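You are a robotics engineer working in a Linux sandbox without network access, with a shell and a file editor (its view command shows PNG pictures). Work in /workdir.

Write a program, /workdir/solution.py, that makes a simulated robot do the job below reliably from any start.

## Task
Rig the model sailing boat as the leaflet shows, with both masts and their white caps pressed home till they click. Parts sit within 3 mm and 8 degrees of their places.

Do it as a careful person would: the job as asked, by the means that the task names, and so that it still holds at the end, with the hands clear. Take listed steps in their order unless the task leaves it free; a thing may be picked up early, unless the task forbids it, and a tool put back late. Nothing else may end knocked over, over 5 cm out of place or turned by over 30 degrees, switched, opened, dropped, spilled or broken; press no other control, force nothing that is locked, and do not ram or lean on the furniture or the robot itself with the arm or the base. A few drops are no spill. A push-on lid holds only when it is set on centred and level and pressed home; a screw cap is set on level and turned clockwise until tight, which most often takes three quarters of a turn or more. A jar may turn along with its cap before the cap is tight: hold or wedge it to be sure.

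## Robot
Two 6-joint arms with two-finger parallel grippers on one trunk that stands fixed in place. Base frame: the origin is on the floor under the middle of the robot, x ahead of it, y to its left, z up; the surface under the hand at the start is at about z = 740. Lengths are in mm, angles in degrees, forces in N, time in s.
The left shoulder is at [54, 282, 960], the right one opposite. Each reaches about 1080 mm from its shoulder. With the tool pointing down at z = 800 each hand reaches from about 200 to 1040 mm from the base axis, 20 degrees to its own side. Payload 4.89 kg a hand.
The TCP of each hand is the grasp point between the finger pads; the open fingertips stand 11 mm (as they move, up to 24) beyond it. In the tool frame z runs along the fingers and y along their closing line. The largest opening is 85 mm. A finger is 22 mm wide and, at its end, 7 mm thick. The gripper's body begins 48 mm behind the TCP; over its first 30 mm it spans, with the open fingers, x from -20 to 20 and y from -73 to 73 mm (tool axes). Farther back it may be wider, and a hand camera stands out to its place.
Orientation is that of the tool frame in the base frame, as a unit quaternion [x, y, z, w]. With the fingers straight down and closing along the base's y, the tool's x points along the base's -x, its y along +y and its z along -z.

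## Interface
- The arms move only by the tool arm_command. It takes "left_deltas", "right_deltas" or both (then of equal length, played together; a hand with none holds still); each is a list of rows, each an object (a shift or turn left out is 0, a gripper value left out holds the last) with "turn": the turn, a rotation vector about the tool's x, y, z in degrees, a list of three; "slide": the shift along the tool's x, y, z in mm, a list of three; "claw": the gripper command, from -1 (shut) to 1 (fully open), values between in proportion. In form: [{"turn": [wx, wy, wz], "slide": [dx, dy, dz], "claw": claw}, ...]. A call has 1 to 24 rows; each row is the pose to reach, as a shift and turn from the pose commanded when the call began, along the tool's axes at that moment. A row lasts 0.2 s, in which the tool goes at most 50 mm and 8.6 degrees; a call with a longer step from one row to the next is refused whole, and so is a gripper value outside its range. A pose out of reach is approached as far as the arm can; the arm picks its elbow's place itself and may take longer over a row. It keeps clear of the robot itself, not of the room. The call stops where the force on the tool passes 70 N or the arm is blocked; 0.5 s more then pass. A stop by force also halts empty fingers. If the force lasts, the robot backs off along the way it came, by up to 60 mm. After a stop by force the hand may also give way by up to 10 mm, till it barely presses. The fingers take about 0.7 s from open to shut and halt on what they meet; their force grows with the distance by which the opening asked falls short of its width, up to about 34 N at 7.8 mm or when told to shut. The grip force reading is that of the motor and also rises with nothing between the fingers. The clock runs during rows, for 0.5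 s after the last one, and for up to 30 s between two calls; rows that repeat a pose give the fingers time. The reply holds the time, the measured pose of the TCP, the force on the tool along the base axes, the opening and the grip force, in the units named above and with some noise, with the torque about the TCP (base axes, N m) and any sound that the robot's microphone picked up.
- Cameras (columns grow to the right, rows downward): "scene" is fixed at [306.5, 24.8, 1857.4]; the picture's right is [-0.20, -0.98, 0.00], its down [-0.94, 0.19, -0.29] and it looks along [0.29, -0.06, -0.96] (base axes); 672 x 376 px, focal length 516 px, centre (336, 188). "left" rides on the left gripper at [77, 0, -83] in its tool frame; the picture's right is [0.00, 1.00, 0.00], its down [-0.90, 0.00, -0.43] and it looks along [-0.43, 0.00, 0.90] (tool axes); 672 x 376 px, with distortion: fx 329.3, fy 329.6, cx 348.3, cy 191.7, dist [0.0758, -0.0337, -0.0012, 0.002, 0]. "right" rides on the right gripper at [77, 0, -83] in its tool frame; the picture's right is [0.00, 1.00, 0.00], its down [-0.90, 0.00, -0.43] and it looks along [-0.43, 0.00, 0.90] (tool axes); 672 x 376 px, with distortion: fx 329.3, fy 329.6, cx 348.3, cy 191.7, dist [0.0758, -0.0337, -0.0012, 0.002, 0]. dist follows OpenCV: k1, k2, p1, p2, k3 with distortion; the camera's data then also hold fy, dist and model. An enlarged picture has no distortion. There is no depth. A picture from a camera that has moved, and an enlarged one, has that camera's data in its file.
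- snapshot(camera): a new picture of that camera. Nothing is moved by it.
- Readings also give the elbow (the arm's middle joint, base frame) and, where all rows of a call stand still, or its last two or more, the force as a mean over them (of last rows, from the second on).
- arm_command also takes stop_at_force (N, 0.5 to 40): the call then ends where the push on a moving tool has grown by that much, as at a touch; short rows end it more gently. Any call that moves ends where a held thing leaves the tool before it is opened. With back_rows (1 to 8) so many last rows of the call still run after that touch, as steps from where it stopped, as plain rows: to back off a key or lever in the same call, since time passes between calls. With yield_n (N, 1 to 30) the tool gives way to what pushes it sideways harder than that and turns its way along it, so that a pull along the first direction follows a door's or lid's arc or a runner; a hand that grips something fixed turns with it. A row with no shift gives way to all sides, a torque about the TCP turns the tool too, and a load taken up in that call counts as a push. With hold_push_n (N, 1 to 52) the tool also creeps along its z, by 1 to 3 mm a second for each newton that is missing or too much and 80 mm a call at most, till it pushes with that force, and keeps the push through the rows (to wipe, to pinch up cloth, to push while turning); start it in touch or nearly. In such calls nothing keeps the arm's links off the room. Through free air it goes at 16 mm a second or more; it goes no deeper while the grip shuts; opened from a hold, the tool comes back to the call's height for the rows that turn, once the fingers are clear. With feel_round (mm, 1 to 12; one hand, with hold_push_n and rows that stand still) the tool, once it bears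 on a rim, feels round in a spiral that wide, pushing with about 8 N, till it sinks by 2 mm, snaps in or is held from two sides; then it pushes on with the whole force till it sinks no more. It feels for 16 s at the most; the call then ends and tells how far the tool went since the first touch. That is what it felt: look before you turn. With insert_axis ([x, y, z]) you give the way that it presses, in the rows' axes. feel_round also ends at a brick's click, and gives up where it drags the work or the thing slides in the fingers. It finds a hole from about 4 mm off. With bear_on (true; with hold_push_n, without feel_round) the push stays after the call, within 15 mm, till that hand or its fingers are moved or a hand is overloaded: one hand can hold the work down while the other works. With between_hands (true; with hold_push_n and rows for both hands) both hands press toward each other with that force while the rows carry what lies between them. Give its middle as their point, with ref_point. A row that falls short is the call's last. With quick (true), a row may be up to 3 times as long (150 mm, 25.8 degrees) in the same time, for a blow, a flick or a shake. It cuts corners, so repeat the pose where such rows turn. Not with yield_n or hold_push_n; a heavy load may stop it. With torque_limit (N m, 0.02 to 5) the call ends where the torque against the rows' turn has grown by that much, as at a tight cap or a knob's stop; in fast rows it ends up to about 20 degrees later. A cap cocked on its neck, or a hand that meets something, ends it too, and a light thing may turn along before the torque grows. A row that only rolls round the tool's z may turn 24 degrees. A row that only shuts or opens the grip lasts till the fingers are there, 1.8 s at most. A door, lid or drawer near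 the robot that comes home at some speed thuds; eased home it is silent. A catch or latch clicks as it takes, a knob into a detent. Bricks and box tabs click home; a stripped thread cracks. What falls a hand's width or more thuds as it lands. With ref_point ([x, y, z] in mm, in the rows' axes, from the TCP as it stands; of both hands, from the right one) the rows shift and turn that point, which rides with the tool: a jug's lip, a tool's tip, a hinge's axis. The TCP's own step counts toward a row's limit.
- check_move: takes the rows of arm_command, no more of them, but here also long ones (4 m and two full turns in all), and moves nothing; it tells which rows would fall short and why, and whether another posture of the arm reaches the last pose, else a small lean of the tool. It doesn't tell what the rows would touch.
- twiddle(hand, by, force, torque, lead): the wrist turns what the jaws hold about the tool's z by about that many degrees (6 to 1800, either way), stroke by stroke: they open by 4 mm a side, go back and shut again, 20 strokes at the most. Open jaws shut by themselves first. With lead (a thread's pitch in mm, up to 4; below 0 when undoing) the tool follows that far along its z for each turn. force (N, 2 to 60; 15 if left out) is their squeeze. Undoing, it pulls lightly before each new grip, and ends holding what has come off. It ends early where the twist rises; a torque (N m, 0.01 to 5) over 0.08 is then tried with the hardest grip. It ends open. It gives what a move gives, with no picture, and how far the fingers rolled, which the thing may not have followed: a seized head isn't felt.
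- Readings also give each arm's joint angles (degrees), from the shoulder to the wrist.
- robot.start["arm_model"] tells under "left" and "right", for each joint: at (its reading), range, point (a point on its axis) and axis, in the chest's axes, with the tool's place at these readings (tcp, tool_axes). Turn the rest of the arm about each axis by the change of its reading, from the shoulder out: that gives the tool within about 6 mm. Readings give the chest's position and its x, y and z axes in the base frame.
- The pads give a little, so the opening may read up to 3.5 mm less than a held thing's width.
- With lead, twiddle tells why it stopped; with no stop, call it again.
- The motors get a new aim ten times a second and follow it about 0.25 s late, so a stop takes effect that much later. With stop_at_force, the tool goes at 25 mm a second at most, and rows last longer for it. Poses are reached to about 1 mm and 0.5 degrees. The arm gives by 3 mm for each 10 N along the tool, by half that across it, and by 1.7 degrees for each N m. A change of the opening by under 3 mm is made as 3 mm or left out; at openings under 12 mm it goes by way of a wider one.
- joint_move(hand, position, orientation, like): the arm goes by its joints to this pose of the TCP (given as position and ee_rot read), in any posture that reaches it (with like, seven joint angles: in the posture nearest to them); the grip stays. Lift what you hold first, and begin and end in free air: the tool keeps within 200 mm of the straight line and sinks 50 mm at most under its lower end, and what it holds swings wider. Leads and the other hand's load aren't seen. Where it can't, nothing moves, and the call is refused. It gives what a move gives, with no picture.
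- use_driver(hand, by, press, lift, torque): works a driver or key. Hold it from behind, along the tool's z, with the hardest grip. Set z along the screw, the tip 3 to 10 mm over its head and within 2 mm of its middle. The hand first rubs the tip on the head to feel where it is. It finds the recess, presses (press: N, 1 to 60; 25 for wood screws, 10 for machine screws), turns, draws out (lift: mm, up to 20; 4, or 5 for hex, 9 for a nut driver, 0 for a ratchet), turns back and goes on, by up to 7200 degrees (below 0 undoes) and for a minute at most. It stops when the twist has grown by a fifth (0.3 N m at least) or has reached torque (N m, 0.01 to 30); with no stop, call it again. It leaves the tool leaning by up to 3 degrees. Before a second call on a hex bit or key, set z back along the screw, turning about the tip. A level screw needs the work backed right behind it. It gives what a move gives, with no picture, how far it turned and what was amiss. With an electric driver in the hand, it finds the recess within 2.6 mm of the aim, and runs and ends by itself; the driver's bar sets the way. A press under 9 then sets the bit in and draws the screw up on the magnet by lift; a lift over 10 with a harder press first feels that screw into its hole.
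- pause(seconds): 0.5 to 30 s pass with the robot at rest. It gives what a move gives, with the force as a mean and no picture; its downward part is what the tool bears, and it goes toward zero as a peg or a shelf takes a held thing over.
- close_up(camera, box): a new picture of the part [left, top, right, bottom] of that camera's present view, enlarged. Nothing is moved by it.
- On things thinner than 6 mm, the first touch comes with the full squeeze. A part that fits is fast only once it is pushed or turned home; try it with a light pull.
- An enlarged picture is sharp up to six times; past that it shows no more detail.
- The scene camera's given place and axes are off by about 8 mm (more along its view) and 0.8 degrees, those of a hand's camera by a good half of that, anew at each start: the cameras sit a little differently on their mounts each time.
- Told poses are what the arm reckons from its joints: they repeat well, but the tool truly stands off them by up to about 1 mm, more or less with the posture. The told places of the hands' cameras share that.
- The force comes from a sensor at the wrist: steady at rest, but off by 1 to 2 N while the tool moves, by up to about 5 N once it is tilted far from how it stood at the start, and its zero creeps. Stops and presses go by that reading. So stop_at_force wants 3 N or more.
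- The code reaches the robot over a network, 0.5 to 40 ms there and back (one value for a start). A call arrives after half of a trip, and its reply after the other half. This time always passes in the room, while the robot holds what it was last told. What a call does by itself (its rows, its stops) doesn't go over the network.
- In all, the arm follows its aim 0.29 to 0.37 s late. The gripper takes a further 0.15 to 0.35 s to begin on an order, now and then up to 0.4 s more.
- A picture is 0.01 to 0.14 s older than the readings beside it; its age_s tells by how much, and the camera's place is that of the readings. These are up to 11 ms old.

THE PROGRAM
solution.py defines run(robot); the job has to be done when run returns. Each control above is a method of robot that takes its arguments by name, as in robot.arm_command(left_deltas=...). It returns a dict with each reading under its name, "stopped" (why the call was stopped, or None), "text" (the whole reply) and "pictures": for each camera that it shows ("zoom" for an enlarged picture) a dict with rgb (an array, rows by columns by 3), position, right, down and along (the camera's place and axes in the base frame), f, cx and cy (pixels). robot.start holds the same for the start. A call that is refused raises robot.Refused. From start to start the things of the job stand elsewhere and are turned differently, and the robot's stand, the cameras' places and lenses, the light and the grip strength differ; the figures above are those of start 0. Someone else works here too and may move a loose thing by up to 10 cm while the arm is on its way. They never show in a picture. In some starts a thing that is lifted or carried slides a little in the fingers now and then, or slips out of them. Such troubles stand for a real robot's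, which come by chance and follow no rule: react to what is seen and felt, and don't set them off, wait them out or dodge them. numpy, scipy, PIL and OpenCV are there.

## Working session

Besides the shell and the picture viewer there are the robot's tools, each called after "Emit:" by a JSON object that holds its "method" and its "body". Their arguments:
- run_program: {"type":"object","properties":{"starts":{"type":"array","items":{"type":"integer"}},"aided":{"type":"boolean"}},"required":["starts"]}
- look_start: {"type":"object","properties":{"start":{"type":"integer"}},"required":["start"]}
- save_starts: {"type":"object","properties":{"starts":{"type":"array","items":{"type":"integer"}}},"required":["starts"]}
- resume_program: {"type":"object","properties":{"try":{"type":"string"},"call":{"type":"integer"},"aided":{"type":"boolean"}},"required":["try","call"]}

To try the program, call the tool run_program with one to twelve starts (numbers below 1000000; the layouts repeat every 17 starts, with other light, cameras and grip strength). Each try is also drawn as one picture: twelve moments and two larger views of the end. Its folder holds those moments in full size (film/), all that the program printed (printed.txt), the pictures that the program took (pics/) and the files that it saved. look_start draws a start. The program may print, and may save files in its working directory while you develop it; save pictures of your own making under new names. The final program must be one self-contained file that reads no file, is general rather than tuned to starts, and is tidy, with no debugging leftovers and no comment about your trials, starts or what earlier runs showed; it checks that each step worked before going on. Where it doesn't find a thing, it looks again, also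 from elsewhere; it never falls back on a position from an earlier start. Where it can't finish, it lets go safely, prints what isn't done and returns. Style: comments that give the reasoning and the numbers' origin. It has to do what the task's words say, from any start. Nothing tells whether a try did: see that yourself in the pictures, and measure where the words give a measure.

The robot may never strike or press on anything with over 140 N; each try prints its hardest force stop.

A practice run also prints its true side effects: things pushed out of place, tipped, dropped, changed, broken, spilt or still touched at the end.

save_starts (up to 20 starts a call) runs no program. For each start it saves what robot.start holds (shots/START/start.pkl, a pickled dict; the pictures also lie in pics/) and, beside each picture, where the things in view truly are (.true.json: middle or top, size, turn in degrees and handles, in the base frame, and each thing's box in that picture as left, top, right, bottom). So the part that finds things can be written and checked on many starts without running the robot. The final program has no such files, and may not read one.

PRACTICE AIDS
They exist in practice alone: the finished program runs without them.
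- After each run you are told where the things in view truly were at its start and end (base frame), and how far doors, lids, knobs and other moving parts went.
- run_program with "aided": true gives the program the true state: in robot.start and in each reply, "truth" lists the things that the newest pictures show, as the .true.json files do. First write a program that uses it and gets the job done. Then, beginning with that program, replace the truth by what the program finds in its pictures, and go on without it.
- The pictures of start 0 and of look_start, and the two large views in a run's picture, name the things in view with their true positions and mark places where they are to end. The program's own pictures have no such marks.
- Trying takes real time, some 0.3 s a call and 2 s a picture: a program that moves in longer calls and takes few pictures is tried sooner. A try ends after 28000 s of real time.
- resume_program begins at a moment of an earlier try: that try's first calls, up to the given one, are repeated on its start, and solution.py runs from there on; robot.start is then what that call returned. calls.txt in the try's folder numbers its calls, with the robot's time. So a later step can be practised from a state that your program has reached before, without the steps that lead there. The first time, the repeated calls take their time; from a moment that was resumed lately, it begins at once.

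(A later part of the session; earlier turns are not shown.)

```bash
cd /workdir; cat src/i_job.py
```

```text
# ---------------------------------------------------------------------------- the job

TRIES = 16          # steps for each part: one is the rule, a change of grip or a push home takes another


class Job(Handler):
    """Works through the leaflet, checks each step and mends what went wrong."""

    def find_hull(self):
        """Look where the hull was and round there; failing that, all over the table."""
        last, self.hull.doubtful = self.hull.pose, True
        for attempt in range(2):
            views = self.survey() if attempt else self.look_round(last[:3, 3])
            span = np.array([-150, 150]) * (1 + attempt)
            starts = [last, self.find_standing(self.hull, views, last[0, 3] + span, last[1, 3] + span).pose]
            fits = []
            for T in starts:
                self.hull.put(T)        # with all that sits on it
                fits.append(refine(self.hull.model, T, views, self.solids(self.hull), (3, 3, 1, 0.2, 0.2, 1)))
            self.hull.put(last)
            fit = max(fits, key=lambda fit: fit.support)
            if fit.support > SURE - 0.15:
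                self.hull.put(fit.pose)
                self.hull.doubtful = False
                return
        raise Trouble("the hull was not found")

    def shortfall(self, hull):
        """By how much the arms fall short of working upright at the slot and the mastheads of a hull there."""
        board = self.parts[0]
        slot = board.goal @ board.landings[0] @ pose((49, 0, 35), DOWN)
        tools = hull @ np.array([backed(slot, BACK), pose((STATION["green"], 0, 310), DOWN), pose((STATION["orange"], 0, 200), DOWN)])
        stretch = np.min([arm.posture(tools)[0] for arm in self.arms], 0)
        return np.maximum(stretch - (REACH - 12), 0) @ (0 if board.done else 6, 1, 1)

    def slide_hull(self, off=None):
        """Slide the hull well into the arms' reach, and off a part that it hems in; False if that would gain little.

        Kegs and caps that stand in its way are put aside first.
        """
        hull = self.hull
        small = [part for part in self.known(off) if part.model.radius < SMALL and part.carrier is None]
        riders = [part for part in self.parts if part.carrier is not None]
        fixed = cKDTree(self.skin(hull, off, *small, *riders)[:, :2])
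        whole, stand = (apply(hull.pose, np.unique(np.round(points / 5) * (5, 5, 0), axis=0))
                        for points in (hull.model.skin, hull.model.skin[hull.model.skin[:, 2] < STAND]))

        def swept(shift, points=whole):
            return (points + steps(0 * Z, shift, 15)[:, None]).reshape(-1, 3)

        def apart(part, points):
            return norm(points[:, :2] - part.middle[:2]).min()

        def gap(shift):
            return fixed.query(swept(shift)[:, :2], distance_upper_bound=20)[0].min()

        def cost(shift):
            crowding = 0 if off is None else 4 * max(55 - apart(off, whole + shift), 0)
            return self.shortfall(shifted(hull.pose, shift)) + norm(shift) / 8 + crowding

        def extra(i):
            if gap(shifts[i]) < least_gap or off and apart(off, swept(shifts[i], stand)) < apart(off, stand) - 2:
                return np.inf
            return 10 * sum(apart(part, swept(shifts[i])) < 38 for part in small)

        shifts, least_gap = patch(range(-150, 41, 5), range(-200, 201, 10), [0]), min(12, gap(0 * Z) - 1)
        least, (i,) = next(ranked(np.array([cost(shift) for shift in shifts]), extra), (np.inf, [0]))
        if least > cost(0 * Z) - 25:
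            return False
        for part in small:
            if part.doubtful or apart(part, swept(shifts[i])) < 38:
                self.find(part)
            if apart(part, swept(shifts[i])) < 38:
                self.carry_out(part, Planner(self, part).aside(swept(shifts[i])))
                self.find(part)
        self.drag_hull(shifts[i])
        return True

    def drag_hull(self, shift):
        """Slide the hull over the table by its gunwale, held near the middle; it takes some 6 N."""
        walls = [(x, side * half_beam(x), GUNWALE - 6) for x in (-82, -50, -18, 14, 47, 92) for side in (1, -1)]
        grips = list(grips_at(walls, (Y, -Y), 8, (6,)))
        tools, points = self.hull.pose @ np.array([grip.tool for grip in grips]), self.skin()
        levers = abs(np.cross(apply(self.hull.pose, [grip.point for grip in grips]) - self.hull.middle, unit(shift))[:, 2])
        costs = np.array([strain(arm, tools, RISE) + strain(arm, shifted(tools, shift), RISE) + levers / 2 for arm in self.arms])
        for _, (a, g) in ranked(costs, lambda a, g: room(self, self.arms[a], tools[g], 22, points, RISE)):
            arm = self.arms[a]
            self.give_way(arm)
            self.travel(arm, backed(tools[g], BACK), 22)
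            wall = apply(self.hull.pose, [grips[g].point])
            if not self.agree([self.shoot(arm, wall, 70)], [self.hull], wall[0])[0]:
                raise Trouble("the hull is not where it was")
            if arm.glide(self.hull.pose @ grips[g].tool, step=3, stop_at_force=6)["stopped"]:
                raise Trouble("the fingers met something on their way to the gunwale")
            arm.set_fingers(0)
            start = arm.tool[:3, 3]
            arm.glide(shifted(arm.tool, shift), step=4, stop_at_force=25)
            self.hull.put(shifted(self.hull.pose, (arm.tool[:3, 3] - start) * (1, 1, 0)))
            arm.set_fingers(22)
            arm.move(backed(arm.tool, BACK), step=12)
            return self.find_hull()
        raise Trouble("the hull is out of reach")

    def carry_out(self, part, plan):
        """Follow a plan; if the part went to its seat, returns the arms that look at it."""
        if not part.held:
            self.grasp(part, plan.first)
            self.lift(part)
        if plan.second:
            self.hand_over(part, plan.stage, plan.second)
        elif plan.stage is not None:
            self.put_down(part, plan.stage)
        landing = (plan.second or plan.first).landing
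        return None if landing is None else self.place(part, landing)

    def loose_round(self, part, place):
        """The other parts near a place that could be lifted off, the last in the leaflet first."""
        return [other for other in self.known(part)[::-1] if other in self.parts and norm(other.middle - place) < 250
                and not other.clicked and not any(rider.base is other and rider.done for rider in self.parts)]

    def clear_seat(self, part):
        """Put aside the stray part that lies nearest to a seat that is blocked."""
        seat = cKDTree(apply(part.seat(), part.model.skin))
        gaps = {other: seat.query(apply(other.pose, other.model.skin))[0].min()
                for other in self.loose_round(part, part.seat()[:3, 3]) if not other.done}
        if min(gaps.values(), default=np.inf) > BACK:
            raise Trouble(f"the {part.name}'s place is out of reach")
        stray = min(gaps, key=gaps.get)
        self.put_by(part)
        self.find(stray)
        self.carry_out(stray, Planner(self, stray).aside())

    def fetch_out(self, part):
        """Get at a part that is hemmed in: by a tight grip, with loose parts moved first, or by sliding the hull off it."""
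        loose = [other for other in self.loose_round(part, part.middle) if not Planner(self, other).pinned]
        hold, in_the_way = Planner(self, part, loose).squeeze_in(loose)
        if hold is None:
            on_the_table = apply(part.pose, part.model.marks)[:, 2].min() < TABLE + PLATE_TOP + 3
            if not (on_the_table and self.slide_hull(off=part)):
                part.misses += 1
                raise Trouble(f"no way was found to grip the {part.name}")
            return self.find(part)
        for other in in_the_way:
            self.carry_out(other, Planner(self, other).aside(part.middle + 70 * COMPASS))
        self.grasp(part, hold, TIGHT)
        self.lift(part, crawl=True)

    def inspect(self, part, views):
        """Note where a part is that was just seated; it gets a closer look unless the pictures show it so."""
        part.doubtful = True
        if not self.agree(views, part.bases(), part.seat()[:3, 3])[0]:
            self.find_hull()
        else:
            fit = polish(part.model, part.nearest_seat(), views, self.solids(part), (1.5, 1.5, 1.5, 3, 3, 3))
            if fit.support > SURE + 0.05 and fit.seen > 25:
                part.note(fit.pose)
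        if part.clicked and (part.doubtful or not part.sits()):
            part.note(part.seat())      # only a part that is home clicks
        elif part.doubtful or not part.sits():
            self.find(part)

    def still_sits(self, part):
        """Look at a part that was seated.  Taking it out again can do harm, so that needs plain evidence."""
        views, supports, seated = [], [], part.offset
        for _ in range(2):
            views.append(self.look(apply(part.pose, part.model.marks), [part], [unit(view.eye - part.middle) for view in views]))
            self.agree(views[-1:], part.bases(), part.seat()[:3, 3])
            fit = polish(part.model, part.pose, views[-1:], self.solids(part), (1, 1, 0.5, 1.5, 1.5, 1.5))
            supports += [fit.support] if fit.seen > 25 else []
            if max(supports, default=0) > SURE - 0.05:
                return True
        if supports:
            with contextlib.suppress(Trouble):
                self.find(part)
            if not part.sits(2) or part.doubtful and max(supports) < SURE - 0.25:
                return False
        part.offset, part.carrier, part.doubtful = seated, part.base, False
        return True

    def get_clear(self):
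        """After a trouble: note a part that has slipped away, and draw the hands back, an empty one first."""
        for arm in sorted(self.arms, key=lambda arm: self.load(arm) is not None):
            arm.read(self.robot.pause(seconds=0.5))
            part = self.load(arm)
            if part and arm.opening < part.grip.width - 4.5:
                part.put(shifted(part.pose, (TABLE + 10 - part.middle[2]) * Z))
                part.doubtful, part = True, None
            if self.clearance(arm, arm.tool[None], arm.opening, self.obstacles(arm), part) < 20:
                arm.glide(raised(arm.tool, part.entry + RISE) if part else backed(arm.tool, BACK), step=4, stop_at_force=20)

    def recover(self, part):
        """Get the hands clear, and see again where things are: what has dropped may have knocked others."""
        self.get_clear()
        for other in self.parts:
            if other.held:
                other.setbacks += 1
                other.failures[tuple(other.grip.point)] += 1
                self.travel(other.carrier, other.carrier.home)
        part.doubtful = not part.held
        self.audit(part.bases()[1:] if part.held else self.parts)

    def is_fast(self, part):
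        """What has clicked stays, and a mast holds its thwart down."""
        return any(other.clicked and (other is part or other.base is part) for other in self.parts)

    def advance(self, part):
        """One step toward the part's seat, from whatever state it is in."""
        if part.doubtful and not part.held:
            self.find(part)
        watchers = None
        if not part.held and not part.sits() and part.perched():
            watchers = self.shove(part)
        elif part.held or not (part.sits() or part.started()):
            if part is self.parts[0] and not part.held:
                self.slide_hull()
            try:
                plan = Planner(self, part).best()
            except HemmedIn:
                return self.fetch_out(part)
            except Blocked:
                return self.clear_seat(part)
            watchers = self.carry_out(part, plan)
        elif not part.sits() or part.clicked != part.clicks:
            watchers = self.push_home(part)
        if watchers:
            self.inspect(part, [self.shoot(arm, apply(part.seat(), part.model.marks), 25) for arm in watchers])
        part.done = part.sits() and part.clicked == part.clicks

    def put_by(self, part):
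        """Lay a held part on the table, to free the hand."""
        self.get_clear()
        if part.held:
            self.carry_out(part, Planner(self, part).aside())

    def audit(self, parts):
        """See where the hull is, and that those of the parts that only lie in place still do."""
        self.find_hull()
        for part in parts:
            if part.done and not self.is_fast(part):
                part.done = self.still_sits(part)

    def park(self):
        self.get_clear()
        for arm in self.arms:
            self.give_way(arm)

    def attempt(self, step, *args, times=3):
        """Carry out a step, telling of its troubles, the numerics' included; False if it keeps failing."""
        for _ in range(times):
            try:
                step(*args)
                return True
            except (Trouble, self.robot.Refused, ValueError, cv2.error) as trouble:
                print(f"{step.__name__}: {trouble}")
        return False

    def next_part(self):
        """The first part in the leaflet that is still to do and can be done; the hands are freed of any other."""
        part = next((part for part in self.parts if not part.done and part.ready and part.tries < TRIES), None)
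        part = None if self.hull.doubtful else part         # nothing is safe to do round a hull that is lost
        for other in self.parts:
            if other.held and other is not part and not self.attempt(self.put_by, other):
                return None
        return part

    def work(self):
        if not self.attempt(self.take_stock):
            return
        for _ in range(3):
            while part := self.next_part():
                part.tries += 1
                if not self.attempt(self.advance, part, times=1):
                    self.attempt(self.recover, part)
            self.attempt(self.audit, self.parts)
            if not self.next_part():
                break
        self.attempt(self.park)


def run(robot):
    job = Job(robot)
    job.work()
    left = [part.name for part in job.parts if not part.done]
    print("Not done: " + ", ".join(left) if left else "The boat is rigged.")
```

```bash
cd /workdir; cat src/c_vision.py
```

```text
# ---------------------------------------------------------------------------- vision

# Hue, saturation and brightness (against the table's) of each material, from shade to glare.
COLOURS = {
    "table": ((55, 170), (0.08, 0.90), (0.3, 3.0)),
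    "wood": ((34, 46), (0.25, 1.00), (0.45, 3.0)),
    "pale": ((30, 52), (0.20, 0.55), (1.15, 4.0)),
    "dark": ((8, 30), (0.45, 1.00), (0.1, 0.9)),
    "brown": ((21, 32), (0.55, 1.00), (0.45, 1.4)),
    "white": ((-90, 62), (0.00, 0.40), (1.0, 4.0)),
    "red": ((-15, 14), (0.35, 1.00), (0.7, 4.0)),
    "yellow": ((39, 52), (0.75, 1.00), (1.0, 4.0)),
    "green": ((84, 125), (0.70, 1.00), (0.3, 2.0)),
    "teal": ((132, 165), (0.55, 1.00), (0.4, 3.0)),
    "orange": ((22, 31), (0.88, 1.00), (0.8, 3.0)),
}
TABLE_TINT = np.array([0.87, 1, 0.72])      # red, green and blue of the table, to a camera without a colour cast
NOWHERE = np.zeros((0, 3))


def within(values, limits, soft):
    """1 between the limits, falling to 0 at the given distance outside them."""
    return np.clip(np.minimum(values - limits[0], limits[1] - values) / soft + 1, 0, 1)


def sample(image, uv):
    """Bilinear samples at pixel places (a x b x 2); zero outside the picture."""
    return cv2.remap(image, uv.astype(np.float32), None, cv2.INTER_LINEAR)


class View:
    """An enlarged (so undistorted) picture of a hand camera."""

    def __init__(self, picture, arm, other_arm=Solids()):
        self.arm, self.told, self.tool = arm, told_camera(picture), arm.tool
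        self.rgb, self.f = np.asarray(picture["rgb"], np.uint8), picture["f"]
        self.centre = np.array([picture["cx"], picture["cy"]]) - 0.5    # to whole pixels' middles
        self.size = np.array(self.rgb.shape[1::-1])
        own = gripper_model(round(arm.opening)).solids[:-2]             # all but the camera itself
        self.gripper = (own.at(arm.tool) + other_arm).grown(1.2)
        self.layers = {}

    @property
    def camera(self):
        return shifted(self.told @ self.arm.camera_error, self.arm.bias)

    @property
    def eye(self):
        return self.camera[:3, 3]

    def project(self, points):
        camera = self.camera
        q = (points - camera[:3, 3]) @ camera[:3, :3]
        depth = np.maximum(q[..., 2], 1.0)
        return q[..., :2] * (self.f / depth)[..., None] + self.centre, depth

    def rays(self, uv):
        return np.column_stack([(uv - self.centre) / self.f, np.ones(len(uv))]) @ self.camera[:3, :3].T

    def inside(self, uv, margin=4):
        return ((uv > margin) & (uv < self.size - margin)).all(-1)

    def smooth(self):
        """The picture on a square-root scale, so that edges in the shade count like lit ones."""
        if "smooth" not in self.layers:
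            self.layers["smooth"] = cv2.GaussianBlur(np.sqrt(self.rgb.astype(np.float32) + 8) * 20, (0, 0), 0.8)
        return self.layers["smooth"]

    def layer(self, name, level):
        """A colour's likeness, or the edges' directions, blurred and shrunk by 2 ** level (1 or more)."""
        if (name, level) not in self.layers:
            if level > 1:
                found = cv2.pyrDown(self.layer(name, level - 1)) * (1.6 if name == "edges" else 1)
            else:
                found = self.edge_field() if name == "edges" else self.likeness(name)
            self.layers[name, level] = found
        return self.layers[name, level]

    def likeness(self, colour):
        rgb = np.minimum(cv2.pyrDown(self.rgb) * self.arm.gains, 255)
        hue, saturation, value = cv2.split(cv2.cvtColor(rgb.astype(np.float32), cv2.COLOR_RGB2HSV))
        hue[hue > 270] -= 360
        hue[saturation < 0.09] = 40     # the hue of a grey is noise; the light is warm
        table = (hue > 62) & (hue < 170)
        value /= np.percentile(value[table], 70) if table.mean() > 0.05 else np.median(value) + 1
        hues, saturations, values = COLOURS[colour]
        return (within(hue, hues, 5) * within(saturation, saturations, 0.15) * within(value, values, 0.3)).astype(np.float32)

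    def edge_field(self):
        """Thin edges as vectors at twice their normal's angle, so that dark-light and light-dark agree."""
        gx, gy = (cv2.Sobel(self.smooth(), -1, *d, scale=1 / 8) for d in ((1, 0), (0, 1)))
        field = np.dstack([(gx * gx - gy * gy).sum(2), 2 * (gx * gy).sum(2)])
        power = norm(field) + 1e-6
        normal = np.arctan2(field[..., 1], field[..., 0]) / 2
        step = np.dstack([np.cos(normal), np.sin(normal)])
        grid = np.indices(self.size, np.float32).T
        crest = (power >= sample(power, grid + step)) & (power > sample(power, grid - step))
        return cv2.GaussianBlur(cv2.pyrDown(field * (4 * crest / (power + 40))[..., None]).astype(np.float32), (0, 0), 0.6)

    def look_up(self, name, uv, blur):
        level = int(np.clip(round(np.log2(blur)), 1, 4))
        return sample(self.layer(name, level), uv / 2 ** level)

    def snap(self, uv, normals, reach):
        """The edge nearest to each pixel place along its normal: offset (px) and a weight of 0 to 1."""
        s = np.arange(-int(2 * reach) - 3, int(2 * reach) + 4)
        line, aside = uv[:, None] + s[:, None] * normals[:, None], normals[:, None, ::-1] * (1, -1)
        left, middle, right = (sample(self.smooth(), line + k * aside) for k in (-1.2, 0, 1.2))
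        profile = (left + middle + right) / 3
        slope, skew = norm(profile[:, 2:] - profile[:, :-2]) / 2, norm(right - left)[:, 2:-2] / 2.4
        before, at, after, s = slope[:, :-2], slope[:, 1:-1], slope[:, 2:], s[2:-2]
        # A crest counts if it is stronger than the grain and runs within 35 degrees of the model's edge.
        weight = ((at >= before) & (at > after) & (at > 2.5) & (skew < 0.7 * at)) * at / (at + 8)
        best = np.arange(len(uv)), np.argmax(weight * np.exp(-0.5 * (s / reach) ** 2), 1)
        bend = np.minimum(before[best] - 2 * at[best] + after[best], -1e-6)
        return s[best[1]] + np.clip((before[best] - after[best]) / (2 * bend), -0.5, 0.5), weight[best]


def white_balance(views):
    """Gains that take out a camera's colour cast, from views of which the table is the larger and least red part."""
    pixels = np.vstack([view.rgb[::8, ::8].reshape(-1, 3) for view in views]) + 1.0
    tints = pixels / pixels[:, 1:2]
    table = (tints[:, 0] < 1.17 * np.percentile(tints[:, 0], 25)) & (tints[:, 2] < 1)
    gains = TABLE_TINT / np.median(tints[table], 0)
    return gains / gains.min()      # so that what is burnt out stays white


def outline(edges, T, eye):
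    """Edge samples in the base frame with their tangents, as seen from the eye; T may be a stack."""
    points, tangents = apply(T, edges[:, :3]), edges[:, 3:6] @ np.swapaxes(T[..., :3, :3], -1, -2)
    return points + edges[:, 6:7] * unit(np.cross(tangents, points - eye)), tangents


def showing(edges, eye):
    """All sharp edges, and the soft ones of which just one face looks at the eye (given in the model's axes)."""
    return np.sum(edges[:, 7:].reshape(-1, 2, 3) * (eye - edges[:, None, :3]), -1).prod(1) <= 0


def in_sight(model, T, view, others):
    points, tangents = outline(model.edges, T, view.eye)
    seen = (view.inside(view.project(points)[0]) & (angle(tangents, points - view.eye) % 160 > 20)
            & showing(model.edges, apply(inverse(T), [view.eye])))
    for solids in (view.gripper, model.solids.at(T), others):
        seen[seen] = ~solids.hide(points[seen], view.eye)
    return seen


Fit = collections.namedtuple("Fit", "pose support seen weight")


def refine(model, T, views, others=Solids(), trust=(6, 6, 6, 10, 10, 10), about=None, expected=None,
           reach=(2.5, 1.5, 1, 0.6, 0.4)):
    """Pull a model's edges onto the pictures' edges by robust least squares.

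    trust is how far the expected pose (or T) may be off (mm, degrees) along and round the axes of the
    frame about.  The Fit gives the share of the edges in sight that were met, how many samples were in
    sight, and the inverse covariance of the pose's shift and turn in that frame.
    """
    about = pose(apply(T, model.middle[None])[0]) if about is None else about
    moved = np.zeros(6) if expected is None else twist_of(inverse(about) @ T @ inverse(expected) @ about)
    prior, sight = np.diag(1 / np.square(np.array(trust, float))), {}
    for stage, span in enumerate(reach):
        weight, pull, met, count = prior.copy(), -prior @ moved, 0.0, 0
        for view in views:
            if stage in (0, 2):
                sight[view] = model.edges[in_sight(model, T, view, others)]
            if len(sight[view]) < 4:
                continue
            points, tangents = outline(sight[view], T, view.eye)
            uv, depth = view.project(points)
            normals = unit(view.project(points + 0.1 * tangents)[0] - uv)[:, ::-1] * (-1, 1)
            pixel = depth.mean() / view.f
            offset, strength = view.snap(uv, normals, max(1.2, span / pixel))
            error = offset * depth / view.f
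            # How the edge moves along its normal for each millimetre that the point moves.
            slope = np.column_stack([normals, -np.sum(normals * (uv - view.centre), 1) / view.f])
            slope = slope @ view.camera[:3, :3].T @ about[:3, :3]
            J = np.hstack([slope, np.radians(np.cross(apply(inverse(about), points), slope))])
            w = strength / (1 + (error / max(0.6 * span, pixel)) ** 2) ** 2 / (0.1 + pixel ** 2)
            weight += J.T @ (J * w[:, None])
            pull += J.T @ (w * error)
            met += np.sum((strength > 0) * np.exp(-0.5 * (error / (0.25 + 0.7 * pixel)) ** 2))
            count += len(error)
        step = np.linalg.solve(weight, pull)
        moved += step
        T = about @ nudge(step) @ inverse(about) @ T
    return Fit(T, met / (count + 8), count, weight)


def polish(model, T, views, others, trust, about=None, expected=None, tries=10):
    """The best refinement from several starts: shading lines leave false fits a millimetre from the true one."""
    about = pose(apply(T, model.middle[None])[0]) if about is None else about
    expected = T if expected is None else expected
    fits = [refine(model, T, views, others, trust, about, expected)]
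    for twist in RANDOM.normal(size=(tries, 6)) * trust * np.linspace(0, 0.8, tries)[:, None]:
        start = about @ nudge(twist) @ inverse(about) @ (expected if len(fits) % 2 else fits[0].pose)
        fits.append(refine(model, start, views, others, trust, about, expected, (1.2, 0.8, 0.5, 0.4)))
    return max(fits, key=lambda fit: fit.support + 0.01 * (fit is fits[0]))


def tint(model, T, views, others):
    """How well the model's colours show where they should; edges alone can be borrowed from other things."""
    found = []
    for view, (colour, probes) in itertools.product(views, model.probes.items()):
        points = apply(T, probes)
        uv = view.project(points)[0]
        seen = view.inside(uv) & ~(others + view.gripper).hide(points, view.eye)
        found += list(view.look_up(colour, uv[None], 2)[0, seen])
    return np.percentile(found, 75) if len(found) > 3 else 1.0


def legibility(model, T, views, others):
    """How plainly strokes show where the lettering should be, on whichever faces are in sight.

    Print gives 0.15 or more and a bare face 0.01 or less; what is out of sight is rated between the two.
    """
    strokes = []
    for view, face in itertools.product(views, T @ pose(R=turn([0 * Z, 180 * Z]))):
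        points = apply(face, model.lettering.reshape(-1, 3))
        if angle(face[:3, 1], view.eye - face[:3, 3]) < 74:
            uv = view.project(points)[0].reshape(len(model.lettering), -1, 2)
            seen = view.inside(uv) & ~(others + view.gripper).hide(points, view.eye).reshape(uv.shape[:2])
            shades = np.log(sample(view.smooth(), uv).sum(-1) + 1)
            strokes += list(abs(shades[:, 2:] - shades[:, :-2])[seen[:, 2:] & seen[:, :-2]])
    return np.mean(strokes) if len(strokes) > 100 else 0.04


def rate(model, poses, masks, blur):
    """How well each of many poses agrees with the masked views, blurred by so many millimetres."""
    sums, counts = np.zeros((2, len(poses))), np.zeros((2, len(poses)))
    middles = apply(poses, model.middle[None])[:, 0]
    edges, facing = model.sketch
    for view, mask in masks.items():
        uv, depth = view.project(middles)
        near = view.inside(uv, -0.7 * model.radius * view.f / depth[:, None]) & (depth > 30)
        if not near.any():
            continue
        T, pixels = poses[near], blur * view.f / np.median(depth[near])
        for colour, probes in model.probes.items():
            uv, depth = view.project(apply(T, probes))
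            reach, worth = np.moveaxis(sample(mask, uv / 4), -1, 0)
            ok = reach > depth - 14
            sums[0, near] += (ok * worth * view.look_up(colour, uv, pixels)).sum(1)
            counts[0, near] += ok.sum(1)
        way = np.einsum("ni,nij->nj", view.eye - middles[near], T[:, :3, :3])
        points, tangents = outline(edges, T, view.eye)
        uv, depth = view.project(points)
        dx, dy = np.moveaxis(unit(view.project(points + 0.5 * tangents)[0] - uv), -1, 0)
        ok = (sample(mask, uv / 4)[..., 0] > depth - 14) & facing[np.argmax(way @ COMPASS.T, 1)]
        field = view.look_up("edges", uv, pixels)
        sums[1, near] += (ok * np.clip(field[..., 0] * (dy * dy - dx * dx) - field[..., 1] * 2 * dx * dy, -0.2, 0.8)).sum(1)
        counts[1, near] += ok.sum(1)
    # A pose of which little is in sight earns little, and one that sinks into the table is marked down.
    means = sums / (counts + [[0.3 * sum(map(len, model.probes.values()))], [0.2 * len(edges)]])
    return means[0] + 2 * means[1] - 0.03 * np.maximum(TABLE - 15 * (len(masks) == 1) - 2 - apply(poses, model.marks)[..., 2].min(1), 0)


def clutter(view, points):
    """Quarter-size picture of how far off the given surface points, or the fingers, end the view."""
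    reach = np.full(view.size[::-1] // 4 + 1, 5e3, np.float32)
    uv, depth = view.project(points)
    ok = view.inside(uv, 0)
    if ok.any():
        np.minimum.at(reach, tuple(np.round(uv[ok] / 4).astype(int).T[::-1]), depth[ok])
        gap = int(np.clip(2 * view.f / np.median(depth[ok]), 2, 16)) | 1
        reach = cv2.morphologyEx(reach, cv2.MORPH_OPEN, np.ones((gap, gap), np.uint8))     # closes the gaps
    for corners in view.gripper[:12].corners():
        cv2.fillConvexPoly(reach, cv2.convexHull((view.project(corners)[0] / 4).astype(np.int32)), 0.0)
    return reach


def masks_for(views, fixed=NOWHERE, loose=NOWHERE):
    """For each view: how far it reaches, and what a colour counts for where a known thing explains it."""
    masks = {}
    for view in views:
        taken = clutter(view, loose)
        worth = np.where(cv2.erode(taken, np.ones((2, 2), np.uint8)) < 5e3, 0.4, 1).astype(np.float32)
        masks[view] = np.dstack([np.minimum(taken, clutter(view, fixed)), worth])
    return masks


def distinct(model, poses, scores, count, apart):
    """Indices of the best poses, leaving out those that put the model about where a better one does."""
    order, kept = np.argsort(-scores)[:3000], []
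    marks = apply(poses[order], model.marks)
    while len(order) and len(kept) < count:
        kept.append(order[0])
        far = norm(marks - marks[0]).mean(1) > apart
        order, marks = order[far], marks[far]
    return kept


def search(model, seeds, masks, start=6.0, keep=40, free=(1, 1, 1, 1, 1, 1)):
    """Improve rough poses by random trial at ever less blur; free scales the shifts and turns tried."""
    scores = np.concatenate([rate(model, part, masks, start) for part in np.array_split(seeds, len(seeds) // 2000 + 1)])
    poses = seeds[distinct(model, seeds, scores, keep, start)]
    for stage, blur in enumerate(np.geomspace(start, 1.2, 14)):
        twists = RANDOM.normal(size=(len(poses), 40, 6)) * RANDOM.random((len(poses), 40, 1)) * free * 1.3 * blur
        twists[..., 3:] *= np.degrees(1 / model.arms)
        twists[:, 0] = 0
        nudges = pose(twists[..., :3], turn(twists[..., 3:].reshape(-1, 3)).reshape(-1, 40, 3, 3))
        trials = poses[:, None] @ pose(model.middle) @ nudges @ pose(-model.middle)
        scores = rate(model, trials.reshape(-1, 4, 4), masks, blur).reshape(-1, 40)
        best = trials[np.arange(len(poses)), scores.argmax(1)]
        poses = best[distinct(model, best, scores.max(1), max(5, int(keep * 0.9 ** stage)), blur)]
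    return poses


def guesses(model, masks, count, allowed):
    """Random poses, resting or leaning, that put the model's main colour on a pixel of that colour.

    allowed tells which places at table height are worth a look.
    """
    colour, probes = next(iter(model.probes.items()))
    eyes, rays, weights = [], [], []
    for view, mask in masks.items():
        likeness = view.layer(colour, 2)
        rows, columns = np.nonzero(likeness > 0.3)
        rays.append(view.rays(4.0 * np.column_stack([columns, rows])))
        eyes.append(np.tile(view.eye, (len(rows), 1)))
        weights.append((likeness[rows, columns] * mask[rows, columns, 1]) ** 2 / view.f ** 2 * (view.eye[2] - TABLE) ** 2)
    eyes, rays, weights = np.vstack(eyes), np.vstack(rays), np.concatenate(weights)
    weights *= allowed(eyes + rays * ((TABLE + 5 - eyes[:, 2]) / np.minimum(rays[:, 2], -0.01))[:, None])
    if not weights.any():
        return np.zeros((0, 4, 4))
    chosen = RANDOM.choice(len(weights), count, p=weights / weights.sum())
    ups = RANDOM.choice(model.ups, count) * RANDOM.choice([1, 1, -1], (count, 1))
    ups += RANDOM.normal(size=(count, 3)) * RANDOM.choice([0.02, 0.4], (count, 1))
    R = turn(RANDOM.uniform(0, 360, (count, 1)) * Z) @ turn(swing(unit(ups), Z))
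    probe = np.einsum("nij,nj->ni", R, RANDOM.choice(probes, count))
    # Most things lie on the table or on a plate; a dropped one may be up on the hull.
    floor = TABLE + RANDOM.choice([0, 0, 0, 8, 18, 100], count) * RANDOM.uniform(0.4, 1, count)
    height = floor - (R[:, 2] @ model.marks.T).min(1) + probe[:, 2]
    along = (height - eyes[chosen, 2]) / rays[chosen, 2]
    return pose(eyes[chosen] + along[:, None] * rays[chosen] - probe, R)


def calibrate(arm, model, T, views):
    """Correct a hand camera's told place so that views from all round agree on a thing standing at T."""
    about = pose(apply(T, model.middle[None])[0])
    for reach in ((3, 2, 1, 0.6), (1, 0.6, 0.4)):
        fits = []
        for view in views:
            firsts = [T]
            if reach[0] > 1:        # the told place may be 15 mm off, more than edges can be paired across
                seeds = shifted(T, patch(*[steps(-15, 15, 2.5)] * 3))
                firsts = search(model, seeds, masks_for([view]), start=2.5, keep=12, free=(1, 1, 2, 0, 0, 1))
            fit = max((refine(model, first, [view], trust=(8, 8, 8, 1.5, 1.5, 1.5), about=about, reach=reach)
                       for first in firsts), key=lambda fit: fit.support)
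            # The arm's own errors add some 0.4 mm and 0.08 degrees to each view.
            spread = inverse(fit.weight) + np.diag(np.repeat([0.4, 0.08], 3) ** 2)
            if fit.support > 0.55:
                fits.append((view.camera, fit.pose, np.linalg.cholesky(inverse(spread)).T))
        if len(fits) < 3:
            raise Trouble(f"the {arm.side} camera could not be calibrated")

        def misfit(x):
            true = about @ nudge(x[6:]) @ inverse(about) @ T
            rows = [weight @ twist_of(inverse(about) @ camera @ nudge(x[:6]) @ inverse(camera) @ seen @ inverse(true) @ about)
                    for camera, seen, weight in fits]
            level = [(true[2, 3] - TABLE) / 1.0, true[0, 2] / 0.003, true[1, 2] / 0.003]
            return np.concatenate(rows + [level, twist_of(arm.camera_error @ nudge(x[:6])) / np.repeat([6, 0.6], 3)])

        x = least_squares(misfit, np.zeros(12), loss="soft_l1", f_scale=2).x
        arm.camera_error = arm.camera_error @ nudge(x[:6])
        T = about @ nudge(x[6:]) @ inverse(about) @ T
    return T
```

```bash
cd /workdir; cat dev/lib.py; sed -n 1,90p runs/034_start78/log.txt | cut -c1-230
```

```text
import glob,pickle,json,sys,time,os
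for _f in sorted(glob.glob('/workdir/src/*.py')): exec(compile(open(_f).read(),_f,'exec'))
np.set_printoptions(precision=2,suppress=True,linewidth=170)
STARTS=[17,18,19,20,21,22,24,25,27,28,29,31]
def raw(start):
    d=glob.glob(f'/workdir/runs/01[23]_start{start}')[0]
    V=pickle.load(open(d+'/views.pkl','rb'))
    for v,f in zip(V,sorted(glob.glob(d+'/pics/*zoom.png'))): v['rgb']=cv2.imread(f)[:,:,::-1].copy()
    return V
def truth(start):
    out={}
    for f in glob.glob(f'/workdir/shots/{start%17}/pics/*.true.json'):
        for t in json.load(open(f))['things']: out[(t['name'],tuple(t['centre']))]=t
    return list(out.values())
class FakeArm:
    def __init__(s,side): s.side=side; s.camera_error=np.eye(4); s.bias=np.zeros(3); s.gains=np.ones(3)
def views_of(start,cal=True):
    arms={s:FakeArm(s) for s in('left','right')}; out=[]
    for v in raw(start):
        a=arms[v['side']]; a.tool=v['tool']; a.opening=v['opening']; w=View(v,a); w.kind=v['kind']; out.append(w)
    if cal:
        c=pickle.load(open(f'/tmp/cal{start}.pkl','rb'))
        for s in arms: arms[s].camera_error=c[s]
    return arms,out
def overlay(view,items,others=None):
    im=view.rgb[:,:,::-1].copy()
    for m,T in items:
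        e=m.edges[in_sight(m,T,view,others or Solids())]
        for u in view.project(outline(e,T,view.eye)[0])[0]: cv2.circle(im,tuple((u*16).astype(int)),14,(255,0,255),-1,cv2.LINE_AA,4)
    return im
def show(ims,cols=2,scale=1,out='/tmp/m.png'):
    ims=list(ims)
    while len(ims)%cols: ims.append(ims[0]*0)
    cv2.imwrite(out,cv2.resize(np.vstack([np.hstack(ims[i:i+cols]) for i in range(0,len(ims),cols)]),None,fx=scale,fy=scale,interpolation=cv2.INTER_AREA))
def brief(T): return f'{T[:3,3].round(1)} yaw {np.degrees(np.arctan2(T[1,0],T[0,0])):.1f} tilt {angle(T[:3,2],Z):.1f}'
def logged(run):
    run=run.replace("s","_start")
    d=sorted(glob.glob(f'/workdir/runs/{run}*'),key=len)[0]; L=pickle.load(open(d+'/views.pkl','rb')); fs=sorted(glob.glob(d+'/pics/*zoom.png'),key=lambda f:int(os.path.basename(f).split('_')[0])); out=[]
    for l,f in zip(L,fs[len(fs)-len(L):] if len(fs)>len(L)+1 else fs):
        a=FakeArm(l['side']); a.tool=l['tool']; a.opening=l['opening']; last=[x for x in L if x['side']==l['side']][-1]; a.camera_error=last['err']; a.bias=last.get('bias',np.zeros(3)); a.gains=last.get('gains',a.gains)
        v=View(dict(rgb=cv2.imread(f)[:,:,::-1],f=l['f'],cx=l['centre'][0]+.5,cy=l['centre'][1]+.5,position=l['told'][:3,3],right=l['told'][:3,0],down=l['told'][:3,1],along=l['told'][:3,2]),a); v.things=l['things']; v.n=len(out); out.append(v)
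    return out
def plain(v): return v.rgb[:,:,::-1].copy()

def job_at(run, call):
    """Offline job from a checkpoint, arms at home."""
    g={}; 
    if 'restore' not in globals(): exec(open('/workdir/dev/log.py').read().replace("open('log.txt', 'w')","sys.stdout"),globals())
    path=f'/workdir/runs/{run.replace("s","_start")}/state_{call}.pkl'; S=pickle.load(open(path,'rb'))
    class R:
        start=S['start']
        def pause(s,**k): return S['start']
    j=restore(Job,R(),path)
    for a in j.arms: a.tool=a.home
    return j
def first(run,n=20):
    d=f'/workdir/runs/{run}'; L=pickle.load(open(d+'/views.pkl','rb')); fs=sorted(glob.glob(d+'/pics/*zoom.png'),key=lambda f:int(os.path.basename(f).split('_')[0])); out=[]
    fs=fs[len(fs)-len(L):] if len(fs)>len(L)+1 else fs; arms={}
    for l,f in list(zip(L,fs))[:n]:
        a=arms.setdefault(l['side'],FakeArm(l['side'])); a.tool=l['tool']; a.opening=l['opening']; last=[x for x in L if x['side']==l['side']][-1]; a.camera_error=last['err']; a.bias=last.get('bias',np.zeros(3)); a.gains=last.get('gains',a.gains)
        out.append(View(dict(rgb=cv2.imread(f)[:,:,::-1],f=l['f'],cx=l['centre'][0]+.5,cy=l['centre'][1]+.5,position=l['told'][:3,3],right=l['told'][:3,0],down=l['told'][:3,1],along=l['told'][:3,2]),a)); out[-1].n=len(out)-1
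    s=sorted(glob.glob(d+'/state_*.pkl'),key=lambda f:int(f.split('_')[-1][:-4]))
    if not s: return out,None
    S=pickle.load(open(s[0],'rb'))['things']; names=['hull','fixtures','easel','next table']+[p.name for p in KIT]
    t={n:x[0] for n,x in zip(names,S)}
    if run=='030_start51': t=dict(first('028_start34',1)[1])
    if run=='030_start50': t["foresail's cap"]=pose((805,21,748.2))
    return out,t
KIT=kit_for(Thing('hull',hull_model()))
RUNS=[os.path.basename(d) for d in sorted(glob.glob('/workdir/runs/027_*')+glob.glob('/workdir/runs/028_*')+glob.glob('/workdir/runs/030_*'))]
   short #28 right 2.0 [ 755.1 -105.9 1108.5] 795.0 [[714.0, -200.0, 1354.0], [672.0, -74.0, 1354.0], [765.0, -42.0, 1342.0]]
  cand mainsail v0-19  [0.17 0.11] [547.1 496.1 777.9] yaw -80.9 tilt 12.0 1.5s
  cand mainsail v0-19 any [0.77 0.39 0.14] [452.  532.9 801.2] yaw -112.5 tilt 95.1 6.8s
  cand foresail v0-19  [0.63] [618.1 486.1 779.8] yaw -59.9 tilt 3.0 1.5s
  cand foresail v0-19 any [0.62 0.26 0.25] [618.3 486.1 779.5] yaw -59.9 tilt 2.8 7.1s
  cand steering oar v0-19  [0.69] [728.9 484.3 776.1] yaw 90.4 tilt 0.0 1.7s
  cand steering oar v0-19 any [0.74 0.54] [727.5 484.2 779.3] yaw 90.9 tilt 4.0 8.2s
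  cand pole 1 v0-19  [0.8] [ 601.8 -190.3  763.6] yaw 90.0 tilt 0.0 1.2s
  cand pole 2 v0-19  [0.83] [ 601.8 -222.4  763.6] yaw 90.0 tilt 0.0 1.3s
  cand pole 3 v0-19  [0.84] [ 601.7 -254.5  763.6] yaw 90.0 tilt 0.0 1.2s
  cand pole 4 v0-19  [0.83] [ 601.8 -286.2  763.7] yaw 90.0 tilt 0.0 1.4s
  cand pole 5 v0-19  [0.83] [ 601.9 -318.   763.6] yaw 90.0 tilt 0.0 0.8s
  cand pole 6 v0-19  [0.83] [ 601.9 -350.   763.6] yaw 90.0 tilt 0.0 1.0s
  cand name board v0-19  [0.81] [483.6 215.8 764. ] yaw 89.9 tilt 0.0 0.8s
  cand green thwart v0-19  [0.8] [483.4 -45.1 761.4] yaw 89.9 tilt 0.0 1.2s
  cand orange thwart v0-19  []  1.0s
  cand orange thwart v0-19 any [0.8 0.8 0.8] [482.8  51.6 751.4] yaw -86.9 tilt 180.0 4.9s
  cand yellow thwart v0-19  [0.79 0.2 ] [478.5 -91.  761.4] yaw 93.7 tilt 0.0 1.1s
  cand aft keg v0-19  []  0.1s
  cand aft keg v0-19 any [0.68 0.68 0.68] [541.7 200.8 758. ] yaw 78.1 tilt 180.0 2.9s
  cand forward keg v0-19  []  0.1s
  cand forward keg v0-19 any [0.83 0.82 0.82] [377.9 312.2 758.1] yaw -6.7 tilt 0.0 2.8s
  cand mainsail's cap v0-19  []  0.1s
  cand mainsail's cap v0-19 any [0.84 0.85 0.84] [849.4 239.1 740. ] yaw 120.3 tilt 0.0 2.5s
  cand foresail's cap v0-19  []  0.1s
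  cand foresail's cap v0-19 any [0.85 0.85 0.85] [862.1 526.1 740. ] yaw 131.2 tilt 0.0 2.2s
  cand foresail v30-31  [0.68] [620.  484.3 780.5] yaw -60.0 tilt 2.0 0.9s
  cand foresail v30-31 any [0.68 0.3  0.27] [620.  484.3 780.5] yaw -60.0 tilt 2.0 3.1s
  cand name board v32-33  [0.73 0.65] [484.5 214.8 764. ] yaw 89.7 tilt 0.0 1.3s
  cand name board v32-33 any [0.73 0.73 0.73] [484.5 214.8 764. ] yaw -90.3 tilt 0.0 2.5s
  ink 0.040
  ink 0.040
  ink 0.079
  ink 0.012
  cand aft keg v35-36  [0.88 0.87] [542.3 200.1 758.1] yaw 66.6 tilt 180.0 0.4s
  cand aft keg v35-36 any [0.88 0.88 0.88] [542.3 200.1 758.1] yaw 175.7 tilt 180.0 1.7s
  cand forward keg v37-38  [0.87] [378.7 311.3 758.3] yaw -0.4 tilt 0.0 0.4s
  cand forward keg v37-38 any [0.87 0.87 0.87] [378.7 311.3 758.3] yaw -72.9 tilt 0.0 1.9s
  cand mainsail's cap v39-40  [0.86 0.86 0.85] [850.2 239.7 740.1] yaw 53.9 tilt 0.0 0.4s
  cand mainsail's cap v39-40 any [0.85 0.85 0.86] [850.2 239.7 740.1] yaw 58.0 tilt 0.0 1.8s
  cand foresail's cap v41-42  [0.81] [862.8 526.6 739.9] yaw 138.0 tilt 0.0 0.6s
  cand foresail's cap v41-42 any [0.81 0.81 0.81] [862.8 526.6 739.9] yaw 42.2 tilt 0.0 2.1s
== stock bias [ 0.22  0.81 -0.12] gains [1.09 1.05 1.  ] [1.11 1.09 1.  ] call 80 t=183
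 plan name board cost 8 1s left pt [49.  0. 14.] w6 c0 tilt 0  left pt [49.  0. 14.] w6 c0 tilt 6
  cand name board v43-43  [0.8  0.91] [484.6 215.1 764. ] yaw -90.2 tilt 0.0 0.3s
 picked name board #85 o6.1
  line v44 #89 0.87 miss [-1.3  2.8 22.8] [-1.3  2.5 30.3] hand [ 0.2  0.6  1.3 -0.3 -3.9  0.3]
  line v45 #93 0.81/0.67 miss [ 0.4 -1.9 31.3] [-0.1 -2.5 20. ] hand [-0.1  0.8 -0.7  0.2  1.7  0.5]
  line v47 #96 0.75/0.81 miss [ 5.2 -4.5 10.5] [ 5.5 -4.5  8.7] hand [ 3.9  0.5  1.9 10.6  2.9  0.1]
   #97  [745.9, 115.4, 818.5] F[1.1, 0.3, 0.2] o6.1 F by as much as was asked; the commanded pose now lies on th
  line v49 #99 0.72/0.60 miss [ 0.8 -0.4  6.1] [ 0.3 -0.4  4.2] hand [ 3.4  0.8  1.7 10.2  3.6  0.1]
  line v51 #102 0.69/0.62 miss [-0.6 -8.3 19.7] [-1.5 -8.4 15.4] hand [10.3  0.9  1.3  7.7  6.   0.7]
  line v53 #105 0.64/0.63 miss [ 1.3 -1.   7.3] [ 1.1 -1.  10.1] hand [11.8  0.4  1.7  8.7  4.6  0.3]
   #106  [744.5, 123.0, 818.9] F[0.6, 0.4, 1.3] o6.1 F by as much as was asked; the commanded pose now lies on th
  line v55 #108 0.65/0.63 miss [ 0.6 -0.4  6.4] [ 0.4 -0.4  5. ] hand [12.1  0.5  0.4 10.   5.2  0.3]
  line v57 #111 0.73/0.60 miss [-1.2 -8.3 17.1] [-1.4 -8.3 16.5] hand [19.3  1.1 -1.   6.9  5.3  0.5]
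  line v59 #114 0.48/0.82 miss [6.5 4.2 4.8] [6.  4.1 9.8] hand [17.2  0.9 -0.  17.7  3.3 -0.5]
   #115  [747.9, 128.8, 816.4] F[0.9, -0.1, -0.3] o6.1 F by as much as was asked; the commanded pose now lies on th
   #116 feel [743.6, 128.6, 806.0] F[0.8, 0.5, 0.8] o6.1 it sank and bears again, or is held from two sides; the comm
  line v61 #118 0.45/0.65 miss [1.2 4.  0.7] [ 0.8  3.6 -9. ] hand [11.2 -1.3  2.5 29.3  8.2 -0.2]
  inspect name board v63+  0.59/0.72 [ 0.4  0.1 -1.1 -1.5  0.7  0. ] True 
== name board done=True call 124 t=252
 plan aft keg cost 0 0s right pt [-0. -0. -7.] w22 c0 tilt 0  right pt [-0. -0. -7.] w22 c0 tilt 0
  cand aft keg v65-65  [0.17 0.03 0.11] [532.2 216.4 767.2] yaw -176.3 tilt 165.1 0.2s
!! #127 advance: the aft keg is not where it was
  hull [668.6  64.6 740.5] yaw 90.0 tilt 0.5
== recovered call 137 t=280
  cand aft keg v70-71  [0.03] [541.8 200.2 758.1] yaw 175.7 tilt 179.9 0.4s
  cand aft keg v70-71 any [0.32 0.31 0.03] [590.9 227.6 769.7] yaw 103.8 tilt 41.9 1.4s
  cand aft keg v72-74 any [0.79 0.8  0.8 ] [577.8 255.4 758.1] yaw -7.6 tilt 0.0 2.2s
  cand aft keg v75-76  [0.88 0.89 0.89] [577.8 255.5 758.2] yaw 67.9 tilt 0.0 0.5s
  cand aft keg v75-76 any [0.9  0.9  0.89] [577.8 255.4 758.2] yaw 63.9 tilt 0.0 2.7s
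 plan aft keg cost 0 0s left pt [0. 0. 7.] w22 c0 tilt 0  left pt [0. 0. 7.] w22 c0 tilt 0
  cand aft keg v77-77  [0.89] [577.9 255.9 758. ] yaw 48.8 tilt 0.0 0.3s
 picked aft keg #158 o22.0
  line v78 #161 0.85 miss [-0.5 -0.8 33. ] hand [ 0.3 -0.4  0.6  0.1  0.1  0.1]
   short #163 right 2.3 [ 738.38 -193.81  994.02] 706.0 [[715.0, -456.0, 1221.0], [722.0, -323.0, 1221.0], [813.0, -328.0, 1181.0]]
  line v79 #165 0.86/0.88 miss [ 0.2  0.3 21.1] hand [ 0.5 -0.2  0.4  0.  -0.3 -0. ]
  line v81 #168 0.85/0.87 miss [-0.2  0.1 11.5] hand [ 0.7 -0.5  0.3 -0.  -0.4 -0. ]
   #169  [669.5, -100.8, 844.0] F[0.9, 0.7, 0.1] o22.0 F by as much as was asked; the commanded pose now lies on th
  line v83 #171 0.79/0.82 miss [ 0.  -0.1  0.1] hand [ 0.6 -0.4  0.  -0.3 -0.4 -0. ]
  inspect aft keg v85+  0.84/0.85 [-0.1  0.   0.1 -0.3 -0.2 -0. ] True 
== aft keg done=True call 175 t=349
 plan forward keg cost 3 0s right pt [0. 0. 7.] w22 c0 tilt 15  right pt [0. 0. 7.] w22 c0 tilt 15
   short #176 left 2.2 [ 380.12  560.01 1147.78] 681.0 [[215.0, 581.0, 1390.0], [311.0, 489.0, 1390.0], [380.0, 560.0, 1390.0]]
  cand forward keg v87-87  [0.88] [378.1 310.4 758.1] yaw -88.1 tilt 0.0 0.2s
 picked forward keg #183 o22.0
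  line v88 #187 0.87 miss [-0.3  0.7 33.3] hand [ 0.5  0.3  0.6 -0.2  0.5 -0.2]
  line v89 #192 0.86/0.88 miss [-0.1 -0.2 20. ] hand [ 0.6  0.2  0.7 -0.3  0.2 -0.1]
  line v91 #195 0.87/0.89 miss [ 0.  -0.1 11.8] hand [ 0.8  0.1  0.6 -0.2  0.1 -0.1]
```

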